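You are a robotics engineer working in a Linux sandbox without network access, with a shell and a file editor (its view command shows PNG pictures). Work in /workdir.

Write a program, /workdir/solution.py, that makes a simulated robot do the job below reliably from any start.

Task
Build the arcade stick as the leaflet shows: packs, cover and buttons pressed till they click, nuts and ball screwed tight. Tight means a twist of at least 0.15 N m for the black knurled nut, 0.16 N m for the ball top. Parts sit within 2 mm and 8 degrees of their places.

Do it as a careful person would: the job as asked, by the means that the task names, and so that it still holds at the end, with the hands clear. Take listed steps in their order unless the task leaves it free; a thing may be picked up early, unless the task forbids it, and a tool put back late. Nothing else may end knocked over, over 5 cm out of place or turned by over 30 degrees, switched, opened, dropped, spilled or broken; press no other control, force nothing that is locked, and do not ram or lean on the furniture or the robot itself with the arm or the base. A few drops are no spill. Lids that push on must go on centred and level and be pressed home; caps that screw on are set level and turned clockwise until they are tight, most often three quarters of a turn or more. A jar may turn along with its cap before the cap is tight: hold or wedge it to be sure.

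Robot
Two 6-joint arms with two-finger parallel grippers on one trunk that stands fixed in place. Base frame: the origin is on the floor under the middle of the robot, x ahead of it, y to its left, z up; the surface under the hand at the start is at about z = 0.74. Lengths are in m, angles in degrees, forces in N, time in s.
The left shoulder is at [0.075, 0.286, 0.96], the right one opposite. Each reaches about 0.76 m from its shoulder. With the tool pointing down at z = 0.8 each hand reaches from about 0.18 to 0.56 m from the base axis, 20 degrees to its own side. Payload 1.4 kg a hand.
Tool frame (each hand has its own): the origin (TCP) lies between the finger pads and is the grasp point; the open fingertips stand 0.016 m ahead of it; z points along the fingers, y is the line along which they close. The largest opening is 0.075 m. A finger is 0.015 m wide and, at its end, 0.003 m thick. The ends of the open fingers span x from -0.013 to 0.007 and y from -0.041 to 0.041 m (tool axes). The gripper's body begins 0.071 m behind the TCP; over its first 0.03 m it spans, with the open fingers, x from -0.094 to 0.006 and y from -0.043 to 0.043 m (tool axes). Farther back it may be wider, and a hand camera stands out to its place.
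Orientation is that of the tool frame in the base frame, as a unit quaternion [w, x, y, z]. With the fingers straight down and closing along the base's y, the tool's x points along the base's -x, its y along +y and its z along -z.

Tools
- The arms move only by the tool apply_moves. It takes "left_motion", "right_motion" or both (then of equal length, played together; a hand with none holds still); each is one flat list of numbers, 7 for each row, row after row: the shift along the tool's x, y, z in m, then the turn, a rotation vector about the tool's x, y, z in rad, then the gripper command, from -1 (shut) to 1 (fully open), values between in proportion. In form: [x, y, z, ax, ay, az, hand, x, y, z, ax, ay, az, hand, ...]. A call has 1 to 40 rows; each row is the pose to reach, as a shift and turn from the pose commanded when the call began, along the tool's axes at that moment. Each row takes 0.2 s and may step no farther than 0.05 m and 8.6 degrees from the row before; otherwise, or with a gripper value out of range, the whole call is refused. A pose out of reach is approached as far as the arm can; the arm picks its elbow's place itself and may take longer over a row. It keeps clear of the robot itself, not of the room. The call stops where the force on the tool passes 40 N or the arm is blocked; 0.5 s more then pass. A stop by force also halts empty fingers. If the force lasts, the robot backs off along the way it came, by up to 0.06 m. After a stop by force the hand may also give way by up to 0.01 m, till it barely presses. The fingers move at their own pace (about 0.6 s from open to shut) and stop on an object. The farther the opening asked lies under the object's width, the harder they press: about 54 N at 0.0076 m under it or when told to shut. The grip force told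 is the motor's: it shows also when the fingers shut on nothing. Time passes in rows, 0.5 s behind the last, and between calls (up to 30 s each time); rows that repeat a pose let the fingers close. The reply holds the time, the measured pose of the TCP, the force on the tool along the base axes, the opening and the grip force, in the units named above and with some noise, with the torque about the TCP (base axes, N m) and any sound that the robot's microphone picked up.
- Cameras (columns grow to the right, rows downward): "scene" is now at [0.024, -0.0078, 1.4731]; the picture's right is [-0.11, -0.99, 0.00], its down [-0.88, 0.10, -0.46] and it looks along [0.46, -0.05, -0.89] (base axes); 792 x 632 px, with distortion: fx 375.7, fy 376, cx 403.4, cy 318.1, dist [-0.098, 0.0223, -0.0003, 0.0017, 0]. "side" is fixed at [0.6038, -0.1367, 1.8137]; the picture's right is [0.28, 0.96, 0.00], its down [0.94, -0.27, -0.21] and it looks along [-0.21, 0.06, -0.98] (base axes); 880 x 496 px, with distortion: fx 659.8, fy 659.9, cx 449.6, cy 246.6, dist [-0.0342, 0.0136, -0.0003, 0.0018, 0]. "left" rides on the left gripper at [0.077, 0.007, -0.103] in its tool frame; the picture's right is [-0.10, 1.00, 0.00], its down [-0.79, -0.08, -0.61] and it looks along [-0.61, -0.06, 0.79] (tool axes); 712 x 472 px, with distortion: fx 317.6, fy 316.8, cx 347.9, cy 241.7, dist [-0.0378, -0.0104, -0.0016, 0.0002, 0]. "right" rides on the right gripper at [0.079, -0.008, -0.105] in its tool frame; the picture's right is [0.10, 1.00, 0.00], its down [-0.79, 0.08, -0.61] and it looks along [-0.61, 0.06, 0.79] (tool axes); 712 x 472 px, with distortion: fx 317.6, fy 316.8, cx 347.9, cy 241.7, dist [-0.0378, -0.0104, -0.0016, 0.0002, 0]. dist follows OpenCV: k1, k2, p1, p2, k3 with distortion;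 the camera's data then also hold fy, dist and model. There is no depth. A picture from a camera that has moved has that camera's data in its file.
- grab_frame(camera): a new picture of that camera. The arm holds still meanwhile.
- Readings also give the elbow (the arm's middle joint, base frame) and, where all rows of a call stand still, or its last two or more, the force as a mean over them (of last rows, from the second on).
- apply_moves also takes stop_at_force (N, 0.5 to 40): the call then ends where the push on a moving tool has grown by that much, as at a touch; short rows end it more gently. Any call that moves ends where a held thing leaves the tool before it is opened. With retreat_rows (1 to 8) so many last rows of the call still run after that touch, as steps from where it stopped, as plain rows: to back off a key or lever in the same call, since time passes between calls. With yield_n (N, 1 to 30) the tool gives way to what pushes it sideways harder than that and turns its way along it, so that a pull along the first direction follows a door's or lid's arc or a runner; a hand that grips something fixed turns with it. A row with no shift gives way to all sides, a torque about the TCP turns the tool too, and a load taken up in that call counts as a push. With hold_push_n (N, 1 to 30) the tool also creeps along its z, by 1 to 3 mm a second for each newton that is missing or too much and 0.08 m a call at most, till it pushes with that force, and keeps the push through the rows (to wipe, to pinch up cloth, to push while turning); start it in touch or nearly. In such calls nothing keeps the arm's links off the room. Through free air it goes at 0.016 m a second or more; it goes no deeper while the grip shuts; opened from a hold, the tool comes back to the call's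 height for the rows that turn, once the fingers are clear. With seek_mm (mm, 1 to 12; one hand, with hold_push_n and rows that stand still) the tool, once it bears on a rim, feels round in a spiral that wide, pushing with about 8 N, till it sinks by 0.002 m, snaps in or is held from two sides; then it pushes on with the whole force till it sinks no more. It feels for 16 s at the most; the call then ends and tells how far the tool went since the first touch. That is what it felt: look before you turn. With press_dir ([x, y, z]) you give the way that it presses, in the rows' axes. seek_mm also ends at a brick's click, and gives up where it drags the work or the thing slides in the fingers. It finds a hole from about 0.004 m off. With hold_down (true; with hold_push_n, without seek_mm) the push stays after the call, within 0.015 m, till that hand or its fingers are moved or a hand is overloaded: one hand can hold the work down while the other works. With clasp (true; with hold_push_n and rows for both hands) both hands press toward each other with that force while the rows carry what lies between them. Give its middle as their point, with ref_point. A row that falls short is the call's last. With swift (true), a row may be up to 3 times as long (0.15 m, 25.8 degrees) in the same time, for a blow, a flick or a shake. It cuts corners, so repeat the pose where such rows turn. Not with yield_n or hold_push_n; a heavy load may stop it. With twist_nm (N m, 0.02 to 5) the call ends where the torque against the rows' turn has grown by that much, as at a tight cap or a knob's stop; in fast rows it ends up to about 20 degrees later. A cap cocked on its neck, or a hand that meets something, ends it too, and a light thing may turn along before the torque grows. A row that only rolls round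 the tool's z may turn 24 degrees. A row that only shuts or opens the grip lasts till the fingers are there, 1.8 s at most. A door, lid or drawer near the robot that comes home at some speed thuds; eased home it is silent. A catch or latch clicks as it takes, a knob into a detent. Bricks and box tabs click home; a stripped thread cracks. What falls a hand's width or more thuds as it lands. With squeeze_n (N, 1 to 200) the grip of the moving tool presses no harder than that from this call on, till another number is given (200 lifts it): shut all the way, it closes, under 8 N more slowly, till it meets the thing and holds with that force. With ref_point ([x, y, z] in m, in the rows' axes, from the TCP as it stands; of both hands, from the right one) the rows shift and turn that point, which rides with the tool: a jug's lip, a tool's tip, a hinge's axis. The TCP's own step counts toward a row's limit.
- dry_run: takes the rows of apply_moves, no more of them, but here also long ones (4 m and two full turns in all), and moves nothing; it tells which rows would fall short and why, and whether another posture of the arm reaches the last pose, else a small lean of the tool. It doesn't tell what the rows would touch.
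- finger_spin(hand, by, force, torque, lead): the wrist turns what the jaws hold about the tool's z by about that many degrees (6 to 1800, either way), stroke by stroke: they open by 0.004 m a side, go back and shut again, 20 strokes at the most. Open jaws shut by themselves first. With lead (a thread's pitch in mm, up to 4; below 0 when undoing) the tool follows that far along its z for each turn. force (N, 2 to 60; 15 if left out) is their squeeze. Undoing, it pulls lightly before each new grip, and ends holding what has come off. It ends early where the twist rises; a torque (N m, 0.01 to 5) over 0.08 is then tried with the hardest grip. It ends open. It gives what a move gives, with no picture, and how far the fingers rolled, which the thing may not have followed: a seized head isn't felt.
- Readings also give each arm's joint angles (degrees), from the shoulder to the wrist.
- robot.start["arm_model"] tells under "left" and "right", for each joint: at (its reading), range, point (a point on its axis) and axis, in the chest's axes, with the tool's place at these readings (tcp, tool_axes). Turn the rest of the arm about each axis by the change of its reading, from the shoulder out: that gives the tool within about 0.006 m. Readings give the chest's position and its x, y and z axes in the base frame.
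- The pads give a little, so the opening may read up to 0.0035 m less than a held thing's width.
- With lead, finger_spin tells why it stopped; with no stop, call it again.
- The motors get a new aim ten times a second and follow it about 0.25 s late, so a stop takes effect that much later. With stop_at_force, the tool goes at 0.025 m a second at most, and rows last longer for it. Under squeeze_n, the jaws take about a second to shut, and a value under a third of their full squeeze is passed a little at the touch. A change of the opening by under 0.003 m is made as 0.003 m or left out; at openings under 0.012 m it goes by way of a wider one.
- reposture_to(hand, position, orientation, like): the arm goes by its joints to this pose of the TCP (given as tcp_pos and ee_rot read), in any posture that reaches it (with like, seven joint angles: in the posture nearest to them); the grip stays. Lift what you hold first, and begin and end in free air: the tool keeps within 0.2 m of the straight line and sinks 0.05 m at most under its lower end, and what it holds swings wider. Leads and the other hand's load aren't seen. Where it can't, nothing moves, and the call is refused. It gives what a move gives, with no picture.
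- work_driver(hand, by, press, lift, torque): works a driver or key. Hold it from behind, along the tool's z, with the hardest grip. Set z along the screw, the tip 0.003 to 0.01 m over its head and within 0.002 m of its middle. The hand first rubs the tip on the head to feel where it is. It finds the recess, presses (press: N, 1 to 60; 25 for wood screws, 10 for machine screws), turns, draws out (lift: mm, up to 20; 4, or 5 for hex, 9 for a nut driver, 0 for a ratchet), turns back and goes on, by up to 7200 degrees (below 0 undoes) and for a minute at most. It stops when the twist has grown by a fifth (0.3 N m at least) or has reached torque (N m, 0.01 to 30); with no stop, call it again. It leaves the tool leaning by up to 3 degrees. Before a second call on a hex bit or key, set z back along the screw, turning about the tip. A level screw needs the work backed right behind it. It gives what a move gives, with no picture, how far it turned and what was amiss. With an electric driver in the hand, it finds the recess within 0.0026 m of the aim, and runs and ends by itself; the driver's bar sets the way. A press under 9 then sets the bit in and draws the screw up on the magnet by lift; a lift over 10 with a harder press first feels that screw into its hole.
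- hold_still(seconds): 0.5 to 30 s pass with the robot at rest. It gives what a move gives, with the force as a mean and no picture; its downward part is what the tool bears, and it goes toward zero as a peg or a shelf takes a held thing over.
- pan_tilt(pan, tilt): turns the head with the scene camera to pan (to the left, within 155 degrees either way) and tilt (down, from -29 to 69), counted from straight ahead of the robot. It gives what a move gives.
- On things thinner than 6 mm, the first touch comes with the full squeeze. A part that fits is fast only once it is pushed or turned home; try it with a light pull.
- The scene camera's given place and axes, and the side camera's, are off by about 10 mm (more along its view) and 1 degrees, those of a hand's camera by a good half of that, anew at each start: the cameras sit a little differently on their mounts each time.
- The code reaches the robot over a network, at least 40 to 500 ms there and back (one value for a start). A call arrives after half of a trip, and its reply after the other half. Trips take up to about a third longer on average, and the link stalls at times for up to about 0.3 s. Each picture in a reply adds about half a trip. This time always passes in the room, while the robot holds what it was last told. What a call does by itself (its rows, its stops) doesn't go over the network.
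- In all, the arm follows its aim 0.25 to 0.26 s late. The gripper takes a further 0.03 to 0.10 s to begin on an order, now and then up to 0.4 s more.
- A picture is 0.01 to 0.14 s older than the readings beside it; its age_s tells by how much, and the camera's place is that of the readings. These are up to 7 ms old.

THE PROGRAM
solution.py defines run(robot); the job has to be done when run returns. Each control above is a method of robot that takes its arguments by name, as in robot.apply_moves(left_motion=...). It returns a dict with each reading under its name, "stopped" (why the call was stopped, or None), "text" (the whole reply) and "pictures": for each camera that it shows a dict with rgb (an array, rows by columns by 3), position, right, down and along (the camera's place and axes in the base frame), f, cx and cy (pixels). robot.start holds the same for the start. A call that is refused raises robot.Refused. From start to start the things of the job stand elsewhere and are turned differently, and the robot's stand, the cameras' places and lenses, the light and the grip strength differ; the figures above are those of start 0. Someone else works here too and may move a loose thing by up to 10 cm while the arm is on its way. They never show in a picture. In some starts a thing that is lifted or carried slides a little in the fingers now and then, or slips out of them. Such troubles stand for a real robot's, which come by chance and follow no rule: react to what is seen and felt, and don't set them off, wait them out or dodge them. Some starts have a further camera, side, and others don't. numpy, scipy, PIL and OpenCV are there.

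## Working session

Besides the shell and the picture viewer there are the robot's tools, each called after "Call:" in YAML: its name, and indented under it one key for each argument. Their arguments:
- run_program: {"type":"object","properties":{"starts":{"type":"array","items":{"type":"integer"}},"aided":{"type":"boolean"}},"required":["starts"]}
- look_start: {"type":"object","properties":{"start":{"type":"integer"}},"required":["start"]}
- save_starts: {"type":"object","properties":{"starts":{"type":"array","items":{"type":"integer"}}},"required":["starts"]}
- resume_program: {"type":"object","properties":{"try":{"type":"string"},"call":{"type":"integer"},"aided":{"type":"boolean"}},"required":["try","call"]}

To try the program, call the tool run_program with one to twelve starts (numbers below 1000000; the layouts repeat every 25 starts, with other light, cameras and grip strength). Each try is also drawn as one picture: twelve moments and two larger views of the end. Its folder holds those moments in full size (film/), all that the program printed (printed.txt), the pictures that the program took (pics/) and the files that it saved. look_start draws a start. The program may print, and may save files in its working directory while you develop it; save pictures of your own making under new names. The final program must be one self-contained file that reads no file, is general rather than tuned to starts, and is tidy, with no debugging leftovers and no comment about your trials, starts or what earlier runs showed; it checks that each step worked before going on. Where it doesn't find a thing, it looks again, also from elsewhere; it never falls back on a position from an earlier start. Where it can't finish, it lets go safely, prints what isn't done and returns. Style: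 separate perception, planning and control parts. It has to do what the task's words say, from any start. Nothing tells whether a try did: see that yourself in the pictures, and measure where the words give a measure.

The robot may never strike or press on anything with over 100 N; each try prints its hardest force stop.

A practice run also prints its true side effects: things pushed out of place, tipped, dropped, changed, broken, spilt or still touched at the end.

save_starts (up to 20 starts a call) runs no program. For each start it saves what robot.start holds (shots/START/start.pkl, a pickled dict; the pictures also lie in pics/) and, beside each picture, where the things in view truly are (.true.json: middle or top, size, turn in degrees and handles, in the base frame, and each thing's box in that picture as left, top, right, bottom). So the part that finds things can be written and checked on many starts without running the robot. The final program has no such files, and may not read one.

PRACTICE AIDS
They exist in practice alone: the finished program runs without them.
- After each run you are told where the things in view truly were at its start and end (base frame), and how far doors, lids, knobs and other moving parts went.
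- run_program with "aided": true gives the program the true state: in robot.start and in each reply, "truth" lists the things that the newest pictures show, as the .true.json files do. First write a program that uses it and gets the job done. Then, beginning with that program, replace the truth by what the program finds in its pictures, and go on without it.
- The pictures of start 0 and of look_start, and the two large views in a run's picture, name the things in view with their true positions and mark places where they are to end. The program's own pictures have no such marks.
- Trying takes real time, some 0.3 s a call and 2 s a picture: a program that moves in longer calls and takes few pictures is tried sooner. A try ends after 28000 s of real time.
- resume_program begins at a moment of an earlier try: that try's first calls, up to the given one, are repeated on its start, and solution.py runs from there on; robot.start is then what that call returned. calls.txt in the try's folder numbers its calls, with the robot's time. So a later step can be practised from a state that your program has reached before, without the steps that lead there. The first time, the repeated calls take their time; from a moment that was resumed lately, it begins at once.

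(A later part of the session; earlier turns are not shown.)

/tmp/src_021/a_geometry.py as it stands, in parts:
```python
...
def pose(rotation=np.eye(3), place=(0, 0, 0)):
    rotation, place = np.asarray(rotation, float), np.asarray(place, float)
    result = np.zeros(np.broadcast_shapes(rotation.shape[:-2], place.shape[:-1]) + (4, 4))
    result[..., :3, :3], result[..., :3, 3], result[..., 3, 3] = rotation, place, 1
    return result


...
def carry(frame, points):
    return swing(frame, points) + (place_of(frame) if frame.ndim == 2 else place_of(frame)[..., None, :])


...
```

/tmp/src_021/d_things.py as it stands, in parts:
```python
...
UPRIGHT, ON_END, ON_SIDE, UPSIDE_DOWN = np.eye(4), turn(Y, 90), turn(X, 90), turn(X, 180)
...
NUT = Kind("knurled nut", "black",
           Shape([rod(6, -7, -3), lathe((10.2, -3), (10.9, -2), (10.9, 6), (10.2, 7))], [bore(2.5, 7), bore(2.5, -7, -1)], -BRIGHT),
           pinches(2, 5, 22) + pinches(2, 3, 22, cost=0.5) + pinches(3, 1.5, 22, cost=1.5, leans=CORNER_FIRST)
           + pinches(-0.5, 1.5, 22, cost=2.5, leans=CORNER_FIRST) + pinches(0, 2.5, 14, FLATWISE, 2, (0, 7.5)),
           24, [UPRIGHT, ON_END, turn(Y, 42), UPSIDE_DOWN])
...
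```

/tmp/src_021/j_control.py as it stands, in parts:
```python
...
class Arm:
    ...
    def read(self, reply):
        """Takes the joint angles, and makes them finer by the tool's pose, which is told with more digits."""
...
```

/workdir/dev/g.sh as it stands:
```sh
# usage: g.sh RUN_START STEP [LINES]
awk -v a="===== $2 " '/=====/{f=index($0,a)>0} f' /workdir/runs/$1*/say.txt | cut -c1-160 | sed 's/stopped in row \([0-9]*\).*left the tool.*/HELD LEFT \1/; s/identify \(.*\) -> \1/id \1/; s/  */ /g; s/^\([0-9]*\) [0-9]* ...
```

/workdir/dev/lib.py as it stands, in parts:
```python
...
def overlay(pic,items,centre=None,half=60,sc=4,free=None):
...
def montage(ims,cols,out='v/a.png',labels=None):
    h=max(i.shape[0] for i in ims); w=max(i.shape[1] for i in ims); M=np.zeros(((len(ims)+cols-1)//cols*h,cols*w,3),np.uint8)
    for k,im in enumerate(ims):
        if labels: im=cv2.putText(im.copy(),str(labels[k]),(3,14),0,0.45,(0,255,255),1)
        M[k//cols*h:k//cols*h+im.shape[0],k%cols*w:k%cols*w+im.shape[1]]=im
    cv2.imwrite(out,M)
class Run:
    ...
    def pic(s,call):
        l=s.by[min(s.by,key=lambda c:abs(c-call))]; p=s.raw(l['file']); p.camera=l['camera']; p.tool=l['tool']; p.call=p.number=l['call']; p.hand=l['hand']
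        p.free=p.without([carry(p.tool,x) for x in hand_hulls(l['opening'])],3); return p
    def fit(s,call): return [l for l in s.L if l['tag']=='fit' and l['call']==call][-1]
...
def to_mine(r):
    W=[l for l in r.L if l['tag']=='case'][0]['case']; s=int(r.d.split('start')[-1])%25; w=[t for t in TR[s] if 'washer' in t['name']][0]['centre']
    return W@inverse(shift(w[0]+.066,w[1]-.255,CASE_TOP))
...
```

```bash
cd /workdir; cat src/h_parts.py
```

```text
# ======================================================================================================================
# Perception: the parts
# ======================================================================================================================

CELL, RING, SEARCH_REACH = 2 * MM, 4 * MM, 20 * MM
PLAINLY_THERE, STILL_THERE, CLOSE_CALL = 0.75, 0.5, 0.08
GLOSS_ALLOWANCES = {NUT: (0.1, 0.5), SLEEVE: (0.1, 0.5), WASHER: (0.25, 0.5), COVER: (0.25, 0), BUTTONS["white"]: (0.15, 0.8)}
HUES = dict(red=(5, 2.3), orange=(36, 2.2), yellow=(55, 2.2), green=(130, 1.35), blue=(-144, 1.3), purple=(-86, 0.65))
HUE_CIRCLE = np.exp(2j * np.pi * np.arange(3) / 3) * np.sqrt(2 / 3)


def likeness(colour, departure):
    """How well departures from the bare surface's colour (as logarithms) suit a part of this colour, from 0 to 1."""
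    brightness, chroma = departure.mean(-1), departure @ HUE_CIRCLE
    if colour in HUES:
        hue, strength = HUES[colour]
        off_hue = np.angle(chroma * np.exp(-1j * hue * DEG), deg=True)
        return np.clip(2.5 * abs(chroma) / strength - 0.5, 0, 1) * np.exp(-(off_hue / 15) ** 4)
    shade = dict(white=brightness / 0.5, black=-brightness / 1.6 - 0.15, grey=brightness / 0.3)[colour]
    return np.clip(shade, 0, 1) * np.clip(2 - abs(chroma) / 0.25, 0, 1)


def blurred(image, weights, width):
    """A weighted mean over a neighbourhood that is `width` cells wide."""
    weights = weights.astype(np.float32)[..., None]
    stack = np.dstack([image.reshape(weights.shape[:2] + (-1,)) * weights, weights]).astype(np.float32)
    coarse = max(1, int(width / 2))
    small = cv2.GaussianBlur(cv2.resize(stack, None, fx=1 / coarse, fy=1 / coarse, interpolation=cv2.INTER_AREA), (0, 0), width / coarse)
    stack = cv2.resize(small, stack.shape[1::-1])
    return (stack[..., :-1] / (stack[..., -1:] + 1e-4)).reshape(image.shape)


class Overview:
    """A picture as seen from above: how each cell of the bench departs from the colour of the bare surface there."""

    def __init__(self, world, picture):
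        self.world, self.picture = world, picture
        xs, ys = (np.arange(low - 0.03, high + 0.03, CELL) for low, high in TABLE_AREA.T)
        cells = grid(xs, ys, [0.0]).reshape(len(xs), len(ys), 3)
        case, mat, table = world.inside_case(carry(world.bench, cells)), inside_by(MAT_AREA, cells), inside_by(TABLE_AREA, cells)
        self.corner = cells[0, 0].copy()
        cells[case < 0, 2] = MAT_TOP - CASE_TOP
        self.places = carry(world.bench, cells)
        self.pixels = picture.project(self.places)
        uprights = [carry(thing.frame, piece.corners) for thing in world.uprights() for piece in thing.shape.pieces]
        marks = [carry(world.case, level(outline, 0)) for outline in CASE_HOLES + CASE_RAILS + [CASE_STRIPE]]
        self.shown = np.where(case < 0, picture.is_free(self.pixels, picture.without(uprights, 1)),
                              picture.is_free(self.pixels, picture.without(uprights[1:], 1)))
        self.plain = self.shown & ((case < 0) | picture.is_free(self.pixels, picture.without(marks, 2)))
        self.plain &= (abs(case) > 3 * MM) & (abs(mat + 1 * MM) > 3 * MM) & (table > 3 * MM)
        colours = np.log(sample(picture.light, self.pixels) + DARK_NOISE)
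        self.ground = np.zeros_like(colours)
        for surface in (case > 0, (case <= 0) & (mat > 0), mat <= 0):
            bare = self.plain & surface
            if bare.any():
                usual = np.median(colours[bare], 0)
                ground = usual
                for tolerance in (1.0, 0.6, 0.35):
                    ground = usual + blurred(colours - usual, bare & (norm(colours - ground) < tolerance), 14)
                self.ground[surface] = ground[surface]
        self.departure = colours - self.ground

    def usable(self, kind):
        return (self.shown if kind.colour in HUES else self.plain).astype(np.uint8)

    def spots(self, kind, free, count):
        """The pixels and places at which the bench looks most like this kind of part."""
        usable = self.usable(kind) & self.picture.is_free(self.pixels, free)
        like, width = likeness(kind.colour, self.departure), 0.6 * np.ptp(kind.shape.corners, axis=0)[:2].min() / 2 / CELL
        response = blurred(like * usable, 0.4 + 0.6 * usable, width) - 0.8 * blurred(like, usable, 3 * width)
        peaks = np.argwhere((response >= cv2.dilate(response, np.ones((7, 7)))) & (response > 0.06))
        found = []
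        for place in self.places[tuple(peaks[np.argsort(-response[tuple(peaks.T)])].T)]:
            if len(found) < count and all(norm(place - other) > 1.3 * kind.shape.radius for other in found):
                found.append(place)
        return found


def oddness(frame):
    return np.interp(frame[2, 2], (-0.8, -0.5, 0.98, 1), (0.08, 0.04, 0.04, 0))


class Patch:
    """A finer look at an overview round one spot, for matching silhouettes against the colour of a kind of part."""

    def __init__(self, overview, kind, free, spot, reach):
        self.world, self.picture, self.view = overview.world, overview.picture, (overview.picture, free)
        self.kind, self.spot = kind, spot
        self.cell = 1 * MM if kind.shape.radius < 0.04 else 2 * MM
        self.half = int((1.5 * kind.shape.radius + reach + 2 * RING) / self.cell)
        self.reach, steps = int(reach / self.cell), np.arange(-self.half, self.half + 1) * self.cell
        places = spot + grid(steps, steps, [0.0]).reshape(len(steps), len(steps), 3)
        pixels, cells = self.picture.project(places), ((self.world.on_bench(places) - overview.corner) / CELL)[..., 1::-1]
        departure = np.log(sample(self.picture.light, pixels) + DARK_NOISE) - sample(overview.ground, cells, cv2.INTER_NEAREST)
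        self.usable = (self.picture.is_free(pixels, free) & self.picture.is_free(cells, overview.usable(kind))).astype(np.float32)
        self.like = np.max([likeness(colour, departure) for colour in (kind.colour, kind.label) if colour], 0).astype(np.float32) * self.usable

    def flattened(self, points):
        """Where the lines of sight through points meet the level of the spot."""
        eye = self.picture.eye
        return eye + (points - eye) * ((self.spot[2] - eye[2]) / (points[..., 2:] - eye[2]))

    def lifted(self, place, z):
        eye = self.picture.eye
        return eye + (place - eye) * (z - eye[2]) / (place[2] - eye[2])

    def scores(self, frame, reach):
        """By how much the colour suits the part better inside its silhouette than round it, for each shift."""
        half = self.half - reach
        inside = np.zeros((2 * half + 1,) * 2, np.uint8)
        for piece in self.kind.shape.pieces:
            cells = (self.flattened(carry(frame, piece.corners)) - self.spot)[:, 1::-1] / self.cell + half
            middle = cells.mean(0)
            outline = cv2.convexHull(np.round((cells - 0.4 * unit(cells - middle)) * 16).astype(np.int32))
            cv2.fillConvexPoly(inside, outline, 1, shift=4)
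        ring = cv2.dilate(inside, cv2.getStructuringElement(cv2.MORPH_ELLIPSE, (2 * int(RING / self.cell) + 1,) * 2)) - inside
        means = [cv2.matchTemplate(self.like, mask, cv2.TM_CCORR)
                 / np.maximum(cv2.matchTemplate(self.usable, mask, cv2.TM_CCORR), least * mask.sum() + 1)
                 for mask, least in ((inside.astype(np.float32), 0.75), (ring.astype(np.float32), 0.4))]
        return means[0] - means[1]

    def match(self, attitude):
        """The best score of the part in this attitude, and its pose."""
        height = self.world.resting(self.kind, attitude, self.spot)[2, 3]
        scores = self.scores(pose(attitude[:3, :3], self.lifted(self.spot, height)), self.reach)
        place = self.spot + np.r_[np.subtract(np.unravel_index(scores.argmax(), scores.shape), self.reach), 0] * self.cell
        height = self.world.resting(self.kind, attitude, self.lifted(place, height))[2, 3]
        return scores.max(), pose(attitude[:3, :3], self.lifted(place, height))

    def score(self, frame):
        middle = self.reach
        offset = (self.flattened(place_of(frame)) - self.spot) / self.cell
        row, column = np.clip(np.round(offset[:2]), -middle, middle).astype(int)
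        return self.scores(moved(frame, self.lifted(self.spot - np.array([row, column, 0]) * self.cell, frame[2, 3])
                                 - self.lifted(self.spot, frame[2, 3])), middle)[middle + row, middle + column]

    def backing(self, frame):
        """What the silhouette adds to the evidence of the edges. Gloss may take it away, and the cover's misleads."""
        allowance, weight = GLOSS_ALLOWANCES.get(self.kind, (0, 1))
        return allowance + weight * max(self.score(frame), 0)

    def matches(self):
        """Scores and poses, best first."""
        attitudes = likely_attitudes(self.world, self.kind, self.lifted(self.spot, self.spot[2] + 5 * MM))
        found = [(score - oddness(frame), frame) for score, frame in map(self.match, attitudes)]
        return sorted(found, key=lambda item: -item[0])


def levelled(kind, frame):
    """The attitude in which the part can rest that is nearest to the given one."""
    up, ups = frame[2, :3], (np.array(kind.rests)[:, None] @ kind.spins)[..., 2, :3].reshape(-1, 3)
    nearest = ups[(ups @ up).argmax()]
    if kind.is_round:
        nearest = np.r_[unit(up[:2] + 1e-9) * norm(nearest[:2]), nearest[2]]
    return pose((swing_onto(swing(frame, nearest), Z) @ frame)[:3, :3], place_of(frame))


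def likely_attitudes(world, kind, point):
    """The ways in which a part may lie at a point; at the mat's edge it may lean outward."""
    yaws = turn(Z, np.arange(0, 360, 15))
    groups = [yaws[:round(kind.period / 15) if abs(rest[2, 2]) > 0.99 else 24] @ rest for rest in kind.rests]
    if world.at_mat_edge(kind, point) and kind.shape.radius < 0.04:
        local = world.on_bench(point)
        insides = np.r_[local[:2] - MAT_AREA[0], MAT_AREA[1] - local[:2]]
        hinge = swing(world.bench, np.array([-Y, X, Y, -X])[insides.argmin()])
        groups += [turn(hinge, tilt) @ groups[0] for tilt in ((15, 30, 45) if kind.is_round else (18,))]
    return np.concatenate(groups[:1] if kind is BALL else groups)


def centred(kind, picture, free, frame, reach):
    """The pose, at the same height, at which the part's edges lie best on those of the picture."""
    _, shifted = best_shift(kind.shape, picture, free, frame, reach / picture.pixel_size(place_of(frame)))
    return pose(frame[:3, :3], picture.on_level(picture.project(place_of(shifted)), frame[2, 3])[0])


def distinct(kind, scored, count):
    """The best-scoring poses that differ in attitude."""
    chosen = []
    for _, frame in sorted(scored, key=lambda item: -item[0]):
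        if len(chosen) < count and all(kind.turn_between(frame, other) > 18 for other in chosen):
            chosen.append(frame)
    return chosen


def drafted(patch, frame):
    """The score and the pose of a part that is fitted to one view, free to lean."""
    fit = fit_pose(patch.kind.shape, [patch.view], frame, belief((10, 10, 3), (12, 12, 20)), reaches=(6, 3, 2))
    return scrutiny(patch.kind.shape, *patch.view, fit.frame) + patch.backing(fit.frame), fit.frame


def drafts_by_silhouette(patch):
    """Scores and poses that begin from where the colours suit the part."""
    kind = patch.kind
    matches = [(score + (frame[2, 2] > 0.999 and kind.is_round), frame) for score, frame in patch.matches()]
    best = sorted(score for score, _ in matches)[-2:][0]
    return [drafted(patch, centred(kind, *patch.view, frame, 3 * MM if best > 0.45 else SEARCH_REACH))
            for frame in distinct(kind, [match for match in matches if match[0] > best - 0.25], 32)]


def drafts_by_outline(patch, point):
    """Scores and poses that begin from where the edges suit the part. Gloss and shade spoil a colourless silhouette."""
    world, kind = patch.world, patch.kind
    if kind is WASHER and norm(point - world.washer_place) < 0.025:
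        point = world.washer_place
    attitudes = likely_attitudes(world, kind, point)
    if world.at_mat_edge(kind, point):
        attitudes = np.concatenate([attitudes, turn(Z, np.arange(0, 360, 45)) @ turn(Y, 22)])
    return [drafted(patch, centred(kind, *patch.view, world.resting(kind, attitude, point), SEARCH_REACH)) for attitude in attitudes]


def drafts_by_top(kind, picture, free, frame, reach):
    """Scores and poses at which a box's top, level with that at `frame`, lies on edges. A glossy box shows little else."""
    corner = kind.shape.corners.max(0)
    sides, inner, half = np.round(corner[:2] / MM).astype(int), int(reach / MM), int((norm(corner) + reach) / MM)
    steps, near = np.arange(-half, half + 1) * MM, slice(half - inner, half + inner + 1)
    pixels = picture.project(place_of(frame) + grid(steps, steps, corner[2:]).reshape(len(steps), len(steps), 3))
    view, drafts = np.dstack([sample(np.log(picture.light.mean(-1) + DARK_NOISE), pixels), picture.is_free(pixels, free)]), []

    def on_two_sides(grey, shown, apart, length):
        change = abs(cv2.blur(np.roll(grey, 1, 0) - np.roll(grey, -1, 0), (9, 1)))
        edges = cv2.blur(np.where(shown > 0.99, clearness(cv2.dilate(change, np.ones((3, 1)))), 0.3), (2 * length, 1))
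        return (np.roll(edges, apart, 0) + np.roll(edges, -apart, 0))[near, near]

    for yaw in np.arange(0, 180, 1.5):
        grey, shown = cv2.split(cv2.warpAffine(view, cv2.getRotationMatrix2D((half, half), -yaw, 1), view.shape[:2]))
        scores = on_two_sides(grey, shown, *sides) + on_two_sides(grey.T, shown.T, *sides[::-1]).T
        offset = np.subtract(np.unravel_index(scores.argmax(), scores.shape), inner) * MM
        drafts.append((scores.max(), pose(place=place_of(frame)) @ turn(Z, yaw) @ shift(*offset)))
    return drafts


def ways_to_rest(world, kind, frame, views):
    """A part fitted as lying flat and, where that differs, as leaning on something; each with how unlikely that is."""
    flat = world.resting(kind, frame if kind is BALL else levelled(kind, frame), place_of(frame))
    turns = (0.01, 0.01) if kind is BALL else ((1, 1, 25), (15, 15, 25))
    flat = fit_pose(kind.shape, views, flat, belief((10, 10, 0.5), turns[0])).frame
    leaning = fit_pose(kind.shape, views, frame, belief((10, 10, 3), turns[1])).frame
    yield flat, oddness(flat)
    if angle_between(leaning[2, :3], flat[2, :3]) > 7 or abs(leaning[2, 3] - flat[2, 3]) > 4.5 * MM:
        yield leaning, oddness(flat) + (0.03 if world.at_mat_edge(kind, place_of(leaning)) else 0.12)


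def drafts_near(overview, view, part):
    """The likeliest poses near a part's supposed place, each with the patch of its kind, for all that may lie there."""
    world, point, drafts = overview.world, place_of(part.frame), []
    spot = overview.picture.on_level(overview.picture.project(point), world.floor(point))[0]
    for kind in world.lookalikes(part.kind):
        patch = Patch(overview, kind, view[1], spot, SEARCH_REACH)
        if kind is COVER:
            scored = drafts_by_top(kind, *view, world.resting(kind, UPRIGHT, point), 3 * SEARCH_REACH)
        else:
            scored = drafts_by_outline(patch, point) if kind in (NUT, WASHER, SLEEVE) else drafts_by_silhouette(patch)
        drafts += [(patch, frame) for frame in distinct(kind, scored, 8 if kind is NUT else 3)]
    return drafts


@dataclass
class Verdict:
    """How plainly the last view shows a part, and the other poses that suit the views nearly as well."""
    score: float
    kind: Kind
    frame: np.ndarray
    rivals: list


def recognise(drafts, views):
    """Chooses the draft that suits the views best. Each view may be a little off."""
    found = []
    for patch, draft in drafts:
        for frame, handicap in ways_to_rest(patch.world, patch.kind, draft, views):
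            eased = [fit_pose(patch.kind.shape, [view], frame, belief((2, 2, 0.7), 1), reaches=(4, 3, 2)).frame for view in views]
            scores = [scrutiny(patch.kind.shape, *view, own) for view, own in zip(views, eased)]
            scores[-1] += patch.backing(eased[-1])
            found.append((np.mean(scores) - handicap, scores[-1], patch.kind, eased[-1]))
    best, score, kind, frame = max(found, key=lambda item: item[0])
    rivals = [other for rank, _, other_kind, other in found if rank > best - CLOSE_CALL
              and (other_kind is not kind or kind is not BALL and kind.turn_between(frame, other) > 25)]
    return Verdict(score, kind, frame, rivals)


def identify(overview, part):
    """Brings a loose part up to date from a close view; tells whether it is there. Earlier views count unless it has moved."""
    world, picture = overview.world, overview.picture
    views = [(picture, picture.without(world.hulls(but=part, unchecked=False)))]
    drafts = drafts_near(overview, views[0], part)
    verdict = recognise(drafts, views)
    if part.views:
        drafts += [(drafts[0][0], frame) for frame in [part.frame] + part.rivals]
        known = recognise([draft for draft in drafts if gap(draft[1], part.frame)[0] < 12 * MM], part.views[-3:] + views)
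        if known.score > STILL_THERE and (known.score > verdict.score - 0.4 or gap(verdict.frame, known.frame)[0] < 5 * MM):
            verdict, views = known, part.views[-3:] + views
    score, kind, frame = verdict.score, verdict.kind, verdict.frame
    say("identify", part.kind.name, "->", kind.name, "views", len(views), "rivals", len(verdict.rivals), "score %.2f" % score, "tilt %.0f" % angle_between(axis_of(frame), Z), "slant %.0f" % angle_between(picture.eye - place_of(frame), Z), offset_of(frame, part.frame)[:3] / MM, place_of(frame) / MM)  # dev
    note("fit", number=picture.number, kind=kind.name, frame=frame, score=score, views=len(views), before=part.frame, was=part.kind.name, had=len(part.views))  # dev
    part.support = score
    if len(views) == 1 and score < PLAINLY_THERE:
        part.views = []
        return False
    if kind is BALL and part.kind is BALL:
        frame = pose(part.frame[:3, :3], place_of(frame))
    part.kind, part.frame, part.views, part.rivals = kind, frame, views, verdict.rivals
    for other in world.parts_at(place_of(frame)):
        if other.state == "loose" and not other.views:
            world.parts.remove(other)
    if kind is BALL:
        find_bore(part, *views[-1], 2 * MM)
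    return True


def shows_well(picture, part, target):
    """Whether a close view of one part is also good for another."""
    place = place_of(part.frame)
    return (gap(part.frame, target.frame)[0] < 0.12 and angle_between(picture.eye - place, Z) < 50
            and picture.is_free(picture.project(place + 0.02 * np.c_[circle(8), np.zeros(8)])).all())


def find_parts(world, picture, wanted, least_score):
    """Looks for the wanted kinds of part, plainest first, wherever no part is known to be; adds them to the world."""
    overview = Overview(world, picture)
    for kinds in SEARCH_ORDER:
        missing = [kind for kind in wanted if kind in kinds]
        if not missing:
            continue
        free = picture.without(world.hulls(), 1)
        spots = overview.spots(missing[0], free, len(missing) + 4)
        best = {kind: [Patch(overview, kind, free, spot, 5 * MM + kind.shape.radius ** 2 / 0.11).matches()[0] for spot in spots]
                for kind in set(missing)}
        note("candidates", best={kind.name: value for kind, value in best.items()})  # dev
        scores = np.array([[-1 if world.is_blank(kind, place_of(frame)) else score for score, frame in best[kind]]
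                           for kind in missing])
        for row, column in zip(*linear_sum_assignment(-scores)):
            frame = best[missing[row]][column][1]
            if scores[row, column] > least_score and not world.parts_at(place_of(frame)):
                world.parts.append(Part(missing[row], frame, support=scores[row, column]))


def find_bore(part, picture, free, reach):
    """Turns the ball's frame to where its bore shows, or else to where it may yet be; tells whether it shows."""
    _, frame = best_shift(BALL.shape, picture, free, part.frame, reach / picture.pixel_size(place_of(part.frame)))
    frame = fit_pose(BALL.shape, [(picture, free)], frame, belief(5, 0.01)).frame
    directions = spread_directions(4000)
    first = unit(np.cross(directions, [0.48, 0.6, 0.64]))
    rings = directions[:, None] + np.multiply.outer([0.1, 0.28], circle(8) @ np.stack([first, np.cross(directions, first)], 1))
    pixels = picture.project(carry(frame, BALL_RADIUS * MM * unit(rings)))
    inside, outside = np.log(sample(picture.light, pixels) + DARK_NOISE)
    shown = angle_between(swing(frame, directions), picture.eye - place_of(frame)) < 60
    shown &= picture.is_free(pixels[1], free).all(-1) & (np.median(outside[..., 0] - outside[..., 1], -1) > 0.8)
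    darkness = shown * (np.quantile(outside[..., 0], 0.25, axis=-1) - inside[..., 0].mean(-1))
    seen, bore_at = darkness.max() > 0.45, -Z
    if seen:
        bore_at = unit(np.maximum(darkness - 0.6 * darkness.max(), 0) @ directions)
        part.unseen = directions[angle_between(directions, bore_at) < 10]
    else:
        for candidates in (part.unseen, spread_directions(500)):
            part.unseen = candidates[~shown[(candidates @ directions.T).argmax(1)]]
            if len(part.unseen) > 5:
                break
        if shown[0]:
            crowds = (part.unseen @ part.unseen.T > np.cos(25 * DEG)).sum(1)
            bore_at = part.unseen[(crowds * (3 - part.unseen[:, 2])).argmax()]
    rotation = swing_onto(-Z, bore_at)
    say("bore", seen, "%.2f" % darkness.max(), "shown", shown.sum(), "turned %.0f" % angle_between(-Z, bore_at), "tilt %.0f" % angle_between(swing(part.frame, bore_at), -Z), offset_of(frame, part.frame)[:3] / MM)  # dev
    note("bore", number=picture.number, frame=frame @ rotation, seen=seen, darkness=darkness.max())  # dev
    part.frame, part.unseen = part.frame @ rotation, part.unseen @ rotation[:3, :3]
    return seen


def fit_held(picture, kind, in_hand, surety):
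    """The pose in the tool's frame of a part between the fingers, and the best evidence that there has been for it.

    A part that has shown more plainly before is taken to have moved only where that fits much better.
    """
    tool, shape, views = picture.tool, kind.shape_over_case, [(picture, picture.free)]
    slack = belief((2, 0.4, 2), (1, 0.01 if kind is BALL else 3, 1), tool)
    stayed = fit_pose(shape, views, tool @ in_hand, belief(0.2, 0.2), reaches=(3, 2))
    eased, *slid = (fit_pose(shape, views, tool @ shift(*slide) @ in_hand, slack, reaches=(6, 4, 3, 2, 2))
                    for slide in np.array([(0, 0, 0), (0, 0, 5), (4, 0, 0), (-4, 0, 0)]) * MM)
    slipped = max(slid, key=lambda fit: fit.evidence)
    handicap = 0.15 if eased.evidence < surety - 0.1 else -0.03
    _, fit = max([(stayed.evidence, stayed), (eased.evidence - handicap, eased), (slipped.evidence - 0.15, slipped)],
                 key=lambda item: item[0])
    say("held", kind.name, "evidence %.2f %.2f %.2f" % (stayed.evidence, eased.evidence, slipped.evidence), "support %.2f" % fit.support, fit.count, offset_of(inverse(tool) @ fit.frame, in_hand) / PU)  # dev
    note("held", number=picture.number, kind=kind.name, frame=fit.frame, before=tool @ in_hand, evidence=fit.evidence)  # dev
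    return inverse(tool) @ fit.frame, max(surety, fit.evidence) if fit is stayed else fit.evidence


def height_on_seat(picture, part):
    """How far a mounted part shows above its seat; NaN if it doesn't show there."""
    fits = [fit_pose(part.kind.shape_over_case, [(picture, picture.free)], moved(part.frame, lift * Z), belief((0.7, 0.7, 3), 1.5))
            for lift in (0, 5 * MM)]
    fit = max(fits, key=lambda fit: fit.evidence)
    say("seated", part.kind.name, "evidence %.2f" % fit.evidence, "support %.2f" % fit.support, fit.count, offset_of(fit.frame, part.frame) / PU)  # dev
    note("seated", number=picture.number, kind=part.kind.name, frame=fit.frame, before=part.frame, evidence=fit.evidence)  # dev
    return offset_of(fit.frame, part.frame)[2] if fit.evidence > 0.45 else np.nan
```

```bash
cd /workdir; grep -n "=====" runs/021_start383/say.txt | sed -n 5,12p | cut -c1-60; bash dev/g.sh 021_start383 5 34 | grep -v "stroke\|at grasp" | cut -c1-150; echo; bash dev/g.sh 021_start385 5 70 | grep -v "stroke" | cut -c1-170
```

```text
77:145 283s ===== 4 knurled nut cpu 25
160:343 626s ===== 5 knurled nut cpu 33
165:352 640s ===== 5 knurled nut cpu 36
171:365 668s ===== 5 knurled nut cpu 39
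179:380 700s ===== 5 knurled nut cpu 46
185:393 728s ===== 5 knurled nut cpu 49
224:477 918s ===== 6 shaft sleeve cpu 54
241:496 959s ===== 7 dust washer cpu 56
343 ===== 5 knurled nut cpu 33
347 id knurled nut views 1 rivals 0 score 0.90 tilt 0 slant 24 [ 1.94 -1.53 0.11] [480.53 86.69 755.11]
347 take knurled nut left cost 1.3 lean 15 width 0.022 rough False
350 identify knurled nut -> dust washer views 1 rivals 0 score 0.35 tilt 0 slant 34 [-16.94 -3.14 -6.17] [463.6 83.55 748.94]
350 MISHAP the knurled nut is no longer where it was 
352 ===== 5 knurled nut cpu 36
358 id knurled nut views 1 rivals 1 score 0.60 tilt 0 slant 32 [-0.15 -0. 0.01] [480.39 86.68 755.12]
360 id knurled nut views 1 rivals 0 score 1.14 tilt 0 slant 29 [-0.65 -0.34 -0.21] [479.88 86.35 754.9 ]
360 take knurled nut left cost 1.5 lean 22 width 0.022 rough False
363 identify knurled nut -> dust washer views 1 rivals 1 score 0.50 tilt 0 slant 41 [ 6.5 -6.33 -5.83] [486.39 80.02 749.07]
363 MISHAP the knurled nut is no longer where it was 
365 ===== 5 knurled nut cpu 39
371 case [539.42 -89.12 798.03] support 0.71
373 id knurled nut views 1 rivals 0 score 0.61 tilt 0 slant 31 [0.23 0.38 0.09] [480.36 86.73 755.09]
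375 id knurled nut views 1 rivals 0 score 1.12 tilt 0 slant 29 [-0.73 -0.25 -0.14] [479.4 86.1 754.86]
375 id dust washer views 1 rivals 0 score 1.47 tilt 1 slant 44 [ 2.53 -0.38 0.46] [477.69 166.74 758.16]
375 take knurled nut left cost 1.2 lean 15 width 0.022 rough False
378 identify knurled nut -> dust washer views 1 rivals 3 score 0.33 tilt 0 slant 33 [-14.55 -2.76 -5.88] [464.85 83.34 748.98]
378 MISHAP the knurled nut is no longer where it was 
380 ===== 5 knurled nut cpu 46
386 id knurled nut views 1 rivals 0 score 0.68 tilt 0 slant 32 [0.91 0.6 0.31] [480.31 86.7 755.16]
388 id knurled nut views 1 rivals 0 score 1.13 tilt 0 slant 30 [ 0.04 0.14 -0.09] [479.44 86.25 754.76]
388 take knurled nut left cost 1.2 lean 15 width 0.022 rough False
391 identify knurled nut -> dust washer views 1 rivals 0 score 0.35 tilt 0 slant 32 [-13.18 -5.64 -5.81] [466.26 80.61 748.96]
391 MISHAP the knurled nut is no longer where it was 
393 ===== 5 knurled nut cpu 49
399 id knurled nut views 1 rivals 1 score 0.55 tilt 0 slant 31 [0.97 0.71 0.27] [480.41 86.95 755.04]
401 id knurled nut views 1 rivals 0 score 1.17 tilt 0 slant 29 [0.14 0.07 0.01] [479.58 86.32 754.77]
401 take knurled nut left cost 1.5 lean 23 width 0.022 rough False
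404 id knurled nut views 2 rivals 0 score 0.52 tilt 0 slant 40 [ 0.15 -0.09 0.28] [479.73 86.23 755.05]
406 gripped 0.0204 56.9 0.022
408 held knurled nut evidence 0.59 0.66 0.74 support 0.45 55 [ 0.02 -0.03 0.3 -0.01 1.22 0. ]
408 hover cost 0.7 lean 24

285 ===== 5 knurled nut cpu 62
288 id knurled nut views 1 rivals 0 score 0.84 tilt 0 slant 32 [0.44 0.49 0.29] [196.88 19.83 746.95]
291 id knurled nut views 2 rivals 0 score 1.13 tilt 0 slant 40 [ 0.47 -0.17 0.37] [197.35 19.65 747.31]
291 take knurled nut left cost 4.5 lean 15 width 0.021847105314824644 rough True
294 id knurled nut views 3 rivals 0 score 0.70 tilt 0 slant 13 [-0.9 -0.49 -0.06] [196.45 19.16 747.25]
294 take knurled nut left cost 7.6 lean 20 width 0.021783093325426328 rough True
297 id knurled nut views 4 rivals 0 score 1.11 tilt 0 slant 10 [ 0.9 -0.32 -0.06] [197.36 18.84 747.19]
297 take knurled nut left cost 6.9 lean 15 width 0.021738563132067512 rough True
300 id knurled nut views 4 rivals 0 score 0.71 tilt 0 slant 12 [-0.85 0.25 -0.56] [196.51 19.09 746.63]
300 MISHAP no hand can take the knurled nut 
302 ===== 5 knurled nut cpu 75
307 id knurled nut views 1 rivals 0 score 0.83 tilt 0 slant 33 [0.68 1.14 0.51] [197.18 20.23 747.14]
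310 id knurled nut views 2 rivals 0 score 1.13 tilt 0 slant 40 [ 0.39 -0.34 0.39] [197.57 19.88 747.53]
310 take knurled nut left cost 4.3 lean 15 width 0.02176051677985319 rough True
311 >> apply_moves None left hand out of reach, approached as far as the arm can: row 8 (row 8: the arm would meet the robot's body; short by 0.004 m an
311 MISHAP the left arm was stopped: out of reach 
313 ===== 5 knurled nut cpu 79
320 case [382.41 -52.46 786.57] support 0.76
322 id knurled nut views 1 rivals 0 score 0.72 tilt 0 slant 32 [ 0.43 -0.86 0.07] [197.47 18.56 747.07]
325 id knurled nut views 1 rivals 0 score 0.99 tilt 0 slant 23 [-0.02 -0.01 -0.07] [197.02 19.42 746.93]
327 id knurled nut views 2 rivals 0 score 0.95 tilt 0 slant 47 [0.31 0.5 0.11] [197.33 19.92 747.04]
328 take knurled nut left cost 4.8 lean 15 width 0.02181339998110962 rough True
331 id knurled nut views 3 rivals 0 score 0.67 tilt 0 slant 13 [-0.33 -0.46 -0.13] [197.01 19.45 746.91]
332 at grasp [-0.34 -0.63 -0.31 -0.12 -0.07 -0.09]
333 gripped 0.0207 53.7 0.021759082800095225
335 held knurled nut evidence 1.06 1.20 0.90 support 0.67 60 [ 0.5 0.02 -0.58 -0.02 1.82 -0.01]
335 set down [232.61 0.23 775.36] cost 6.1 lean 13 tilt 0
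342 id knurled nut views 1 rivals 0 score 1.32 tilt 0 slant 23 [ 0.69 -0.45 -0.41] [231.79 5.41 754.9 ]
342 take knurled nut left cost 0.0 lean 0 width 0.022 rough False
345 id knurled nut views 2 rivals 0 score 1.02 tilt 0 slant 25 [-0.04 -0.01 0.19] [231.75 5.4 755.09]
346 at grasp [ 1.83 -0.38 0.65 -0.31 -0.05 0.03]
347 gripped 0.0207 53.9 0.022
349 held knurled nut evidence 0.52 0.80 0.79 support 0.58 49 [-0.72 0.04 0.04 -0.04 0.44 -0. ]
349 hover cost 0.0 lean 0
352 held knurled nut evidence 0.90 0.90 0.96 support 0.62 49 [-0.12 -0.03 0.12 0.04 -0.35 0. ]
353 lowered to 2.0 [-0.09 -1.45 3.81 -0.29 -0.09 -0.12] [1.7, -1.5, 4.3]
355 pull 0.8010315400218682 [0.5, 0.7, -9.5]
359 screw right sweep 170.0 lean 15
363 at grasp [ 0.15 1.84 -0.19 0.3 -0.1 0.18]
397 truth [([0.331, 0.052, 0.808], -65.0, 0)]
401 truth [([0.331, 0.052, 0.808], 126.0, 0)]
404 >> apply_moves stopped in row 5 (right hand): the torque grew by the amount asked; the commanded pose is now the measured one 
405 truth [([0.331, 0.052, 0.808], 64.0, 0)]
408 >> apply_moves stopped in row 2 (right hand): the torque grew by the amount asked; the commanded pose is now the measured one 
409 truth [([0.331, 0.052, 0.808], 57.0, 0)]
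416 seated knurled nut evidence 0.85 support 0.62 80 [-0.44 -0.25 -0.38 -0.44 -0.43 0.03]
416 SEATED knurled nut
416 truth [([0.331, 0.052, 0.808], 57.0, 0)]
416 done knurled nut fast True
```

```bash
cd /workdir; bash dev/g.sh 021_start385 4 60 | grep -v "stroke\|truth" | cut -c1-170 | head -44; sed -n 1,200p dev/lib.py | cut -c1-220
```

```text
131 ===== 4 knurled nut cpu 23
134 id knurled nut views 1 rivals 0 score 0.80 tilt 42 slant 32 [0.03 0.3 2.31] [195.11 23.7 749.31]
137 id knurled nut views 2 rivals 0 score 0.90 tilt 42 slant 32 [ 0.51 -0.72 0.57] [195.61 22.98 749.88]
137 take knurled nut left cost 6.5 lean 13 width 0.022728110896548907 rough True
140 id knurled nut views 3 rivals 0 score 0.81 tilt 42 slant 19 [-1.03 0.12 -0.27] [194.59 23.09 749.61]
141 at grasp [ 1.7 -1.61 0.35 -0.49 -0.2 -0.06]
142 >> apply_moves stopped in row 1 (left hand): the force on the tool passed its limit at 40 N (the readings are from after the stop); the commanded po
142 gripped 0.0 41.7 0.02275842999556142
143 MISHAP the fingers missed the knurled nut 
145 ===== 4 knurled nut cpu 29
151 id knurled nut views 1 rivals 1 score 0.78 tilt 16 slant 32 [5.43 5.68 0.85] [200.02 28.77 750.46]
154 id knurled nut views 2 rivals 0 score 1.01 tilt 10 slant 40 [ 0.07 0.52 -1.15] [200.09 29.29 749.31]
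155 take knurled nut right cost 3.2 lean 15 width 0.022752528256908655 rough True
158 id knurled nut views 3 rivals 0 score 1.09 tilt 14 slant 14 [-0.29 -1.02 -0.57] [199.81 28.27 748.74]
159 at grasp [-0.24 1.85 4.14 0.32 -0.32 0.05]
161 at grasp [ 0.27 2.04 4.33 0.26 -0.25 0.17]
163 at grasp [-0.25 1.92 4.24 0.51 -0.27 0.22]
164 MISHAP something is in the way of the right hand 
166 ===== 4 knurled nut cpu 35
171 case [387.53 -59.98 789.13] support 0.76
173 id knurled nut views 1 rivals 0 score 0.72 tilt 11 slant 32 [1.23 0.52 2.43] [200.39 28.86 749.43]
173 id knurled nut views 1 rivals 0 score 1.48 tilt 0 slant 48 [ 1.27 -0.18 0.05] [214.83 -87.12 755.05]
176 id knurled nut views 1 rivals 0 score 1.04 tilt 12 slant 24 [0.17 0.79 2.39] [199.33 29.13 749.39]
179 id knurled nut views 2 rivals 0 score 1.26 tilt 13 slant 32 [-0.21 -0. -0.22] [199.12 29.13 749.17]
179 take knurled nut left cost 4.2 lean 25 width 0.022826961440782945 rough True
182 id knurled nut views 3 rivals 0 score 1.22 tilt 14 slant 7 [ 0.11 -0.66 -0.15] [199.23 28.47 749.02]
183 at grasp [ 0.59 -0.22 0.79 -0.21 -0.02 0.16]
184 gripped 0.0 38.2 0.022837887912771943
185 MISHAP the fingers missed the knurled nut 
187 ===== 4 knurled nut cpu 47
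191 id knurled nut views 1 rivals 0 score 1.19 tilt 4 slant 13 [-2.21 -9.54 -2.4 ] [197.01 18.93 746.62]
193 id knurled nut views 2 rivals 0 score 1.16 tilt 0 slant 39 [0.06 0.25 0.09] [197.07 19.18 746.71]
193 take knurled nut left cost 8.8 lean 15 width 0.021824565732561113 rough True
196 id knurled nut views 3 rivals 0 score 0.70 tilt 0 slant 13 [-0.63 0.16 -0.05] [196.44 19.34 746.66]
196 MISHAP no hand can take the knurled nut 
198 ===== 4 knurled nut cpu 55
203 id knurled nut views 1 rivals 0 score 1.29 tilt 0 slant 24 [-0.5 0.02 0.05] [214.32 -87.1 755.1 ]
206 id knurled nut views 2 rivals 0 score 0.87 tilt 0 slant 38 [-0.01 -0.08 0.03] [214.32 -87.19 755.13]
206 take knurled nut left cost 0.3 lean 7 width 0.022 rough False
209 id knurled nut views 3 rivals 0 score 0.74 tilt 0 slant 21 [-0.37 0.16 0.01] [213.95 -87.03 755.14]
210 at grasp [ 0.08 -1.13 1.88 -0.4 -0.15 -0.07]
212 at grasp [ 1.48 -0.94 0.6 -0.29 -0.29 -0.13]
213 gripped 0.0207 54.1 0.022
215 held knurled nut evidence 0.05 0.75 0.69 support 0.48 52 [-0.47 0.02 -0.8 -0.02 -0.22 -0. ]
import glob,pickle,time,sys,json
for f in sorted(glob.glob('/workdir/src/[a-h]_*.py')): exec(compile(open(f).read(),f,'exec'))
NOTES=[]
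def note(tag,**kw): NOTES.append(dict(tag=tag,**kw))
PU=np.array([MM]*3+[DEG]*3); LOUD=[0]
def say(*a):
    if LOUD[0]: print(*a)
np.set_printoptions(precision=2,suppress=True,linewidth=190)
def quaternion_pose(place,w): return pose(Rotation.from_quat(np.roll(w,-1)).as_matrix(),place)
def overlay(pic,items,centre=None,half=60,sc=4,free=None):
    c=pic.project(place_of(items[0][1]) if centre is None else centre); x0,y0=np.round(c).astype(int)-half
    im=(255*(pic.rgb/255.)**.7).astype(np.uint8)
    if free is not None: im=np.where(free[...,None]>0,im,im//2+np.uint8([0,0,60]))
    im=cv2.warpAffine(im[...,::-1].copy(),np.array([[sc,0,-x0*sc],[0,sc,-y0*sc]],float),(int(2*half*sc),)*2,flags=cv2.INTER_CUBIC)
    for sh,fr in items:
        e,_,px,ac=pic.edge_lines(sh,fr)
        for u,k in zip(px,e['sort']): cv2.circle(im,tuple(np.round((u-[x0,y0])*sc).astype(int).tolist()),1,(255,0,255) if k==MARK else (255,255,0),-1)
    return im
def montage(ims,cols,out='v/a.png',labels=None):
    h=max(i.shape[0] for i in ims); w=max(i.shape[1] for i in ims); M=np.zeros(((len(ims)+cols-1)//cols*h,cols*w,3),np.uint8)
    for k,im in enumerate(ims):
        if labels: im=cv2.putText(im.copy(),str(labels[k]),(3,14),0,0.45,(0,255,255),1)
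        M[k//cols*h:k//cols*h+im.shape[0],k%cols*w:k%cols*w+im.shape[1]]=im
    cv2.imwrite(out,M)
class Run:
    def __init__(s,d):
        s.d=d if '/' in d else glob.glob('/workdir/runs/'+d+'*')[0]; s.L=pickle.load(open(s.d+'/log.pkl','rb'))
        s.files=sorted((f for f in glob.glob(s.d+'/pics/*.png') if not f.split('/')[-1].startswith('000')),key=lambda f:int(f.split('/')[-1].split('_')[0]))
        s.looks=[l for l in s.L if l['tag'] in('look','extra')]; s.truths={l['call']:l['truth'] for l in s.L if l['tag']=='truth'}; hf=[f for f in s.files if 'scene' not in f and 'side' not in f]
        for l,f in zip(s.looks,hf): l['file']=f
        s.looks=[l for l in s.looks if l['tag']=='look']; s.by={l['call']:l for l in s.looks}; s.scenes=[f for f in s.files if 'scene' in f]
    def raw(s,f):
        j=json.load(open(f[:-4]+'.json')); j['rgb']=cv2.imread(f)[...,::-1]; return Picture(j)
    def pic(s,call):
        l=s.by[min(s.by,key=lambda c:abs(c-call))]; p=s.raw(l['file']); p.camera=l['camera']; p.tool=l['tool']; p.call=p.number=l['call']; p.hand=l['hand']
        p.free=p.without([carry(p.tool,x) for x in hand_hulls(l['opening'])],3); return p
    def fit(s,call): return [l for l in s.L if l['tag']=='fit' and l['call']==call][-1]
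KINDS={k.name:k for k in (BATTERY,ENCODER,COVER,LEVER,NUT,SLEEVE,WASHER,BALL,*BUTTONS.values())}
TR=pickle.load(open('/workdir/dev/truth.pkl','rb'))
NAMES={'lever':LEVER,'sleeve':SLEEVE,'washer':WASHER,'battery':BATTERY,'encoder':ENCODER,'cover':COVER,'nut':NUT,'ball':BALL,**{c+' button':k for c,k in BUTTONS.items()}}
def kind_of(n): return [k for s,k in NAMES.items() if s in n][0]
DATA=sorted(glob.glob('/workdir/runs/01[124]_start*'))
def dataset(d):
    r=Run(d); r.s=int(d.split('start')[-1])%25; r.W=W=World(); C=[l for l in r.L if l["tag"]=="case"][0]["case"]; W.set_bench(C); T=TR[r.s]
    w=[t for t in T if 'washer' in t['name']][0]['centre']; M=W.case@inverse(shift(w[0]+.066,w[1]-.255,CASE_TOP))
    r.truth=[(kind_of(t['name']),carry(M,np.array(t['centre'])),t) for t in T]
    r.scene=p=r.raw(r.scenes[0]); g=search_case(p,p.free,W.case,.04,[0]); f=fit_pose(CASE_FACE,[(p,p.free)],g,belief(15,1),reaches=(3,2,2)); p.camera=W.case@inverse(f.frame)@p.camera; r.leaflet=find_leaflet(p,C); W.leafl
    return r
def to_mine(r):
    W=[l for l in r.L if l['tag']=='case'][0]['case']; s=int(r.d.split('start')[-1])%25; w=[t for t in TR[s] if 'washer' in t['name']][0]['centre']
    return W@inverse(shift(w[0]+.066,w[1]-.255,CASE_TOP))
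MOVED={'350':283,'354':594,'355':214,'356':163}
```

```bash
cd /workdir; cat > /tmp/t6.py <<'EOF'
exec(open('dev/lib.py').read())
ims=[];lab=[]
r=Run('021_start383'); fr=r.fit(360)['frame']
for c in (347,350,358,360,363,404):
    p=r.pic(c); ims.append(overlay(p,[(NUT.shape,fr)],half=70,sc=2.5)); lab.append(c)
r=Run('021_start378'); M=to_mine(r); fr=pose(UPSIDE_DOWN[:3,:3],carry(M,np.array([.489,.006,.808])))
for c in (179,182,185,187,190,193):
    p=r.pic(c); ims.append(overlay(p,[(NUT.shape,fr)],half=70,sc=2.5)); lab.append(c)
montage(ims,4,labels=lab)
EOF
python3 /tmp/t6.py; awk '$1>=145 && $1<=260' runs/021_start383/say.txt | grep -v "stroke\|at grasp" | cut -c1-140 | head -24
```

```text
145 283s seated lever unit evidence 0.76 support 0.45 261 [ 0.33  0.06  0.82 -0.13 -0.14  0.47]
145 283s SEATED lever unit
145 283s   truth [([0.523, 0.002, 0.806], -90.0, 0)]
145 283s   done lever unit fast False
145 283s ===== 4 knurled nut cpu 25
147 286s identify knurled nut -> dust washer views 1 rivals 2 score 0.35 tilt 1 slant 19 [-21.8    1.4   -5.24] [358.19  90.26 749.76]
150 296s identify knurled nut -> dust washer views 1 rivals 2 score 0.39 tilt 19 slant 36 [-23.32  -0.08   1.48] [356.67  88.77 756.48]
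152 299s identify knurled nut -> dust washer views 1 rivals 4 score 0.39 tilt 37 slant 43 [-2.97 -0.92  7.44] [377.03  87.94 762.44]
155 309s identify knurled nut -> knurled nut views 1 rivals 0 score 1.45 tilt 0 slant 24 [-0.27 -1.1  -0.03] [486.39 215.89 755.08]
155 309s take knurled nut left cost 2.3 lean 30 width 0.022 rough False
158 313s identify knurled nut -> knurled nut views 2 rivals 0 score 1.02 tilt 1 slant 47 [-0.63 -0.2   0.72] [485.77 215.69 755.81]
160 320s gripped 0.0207 57.0 0.022
162 322s held knurled nut evidence 0.82 0.97 0.76 support 0.64 57 [ 1.08 -0.02 -0.98  0.03  0.8  -0.02]
162 322s hover cost 1.9 lean 31
165 327s held knurled nut evidence 0.95 0.99 0.42 support 0.64 57 [ 0.35  0.09 -0.37  0.01  0.67 -0.  ]
166 332s lowered to 2.0 [-1.91 -0.78  4.91  0.08  0.16 -0.06] [1.5, -0.7, 4.2]
168 336s pull 1.851977779563918 [-7.9, 3.7, -8.7]
171 340s screw left sweep 45.0 lean 38
```

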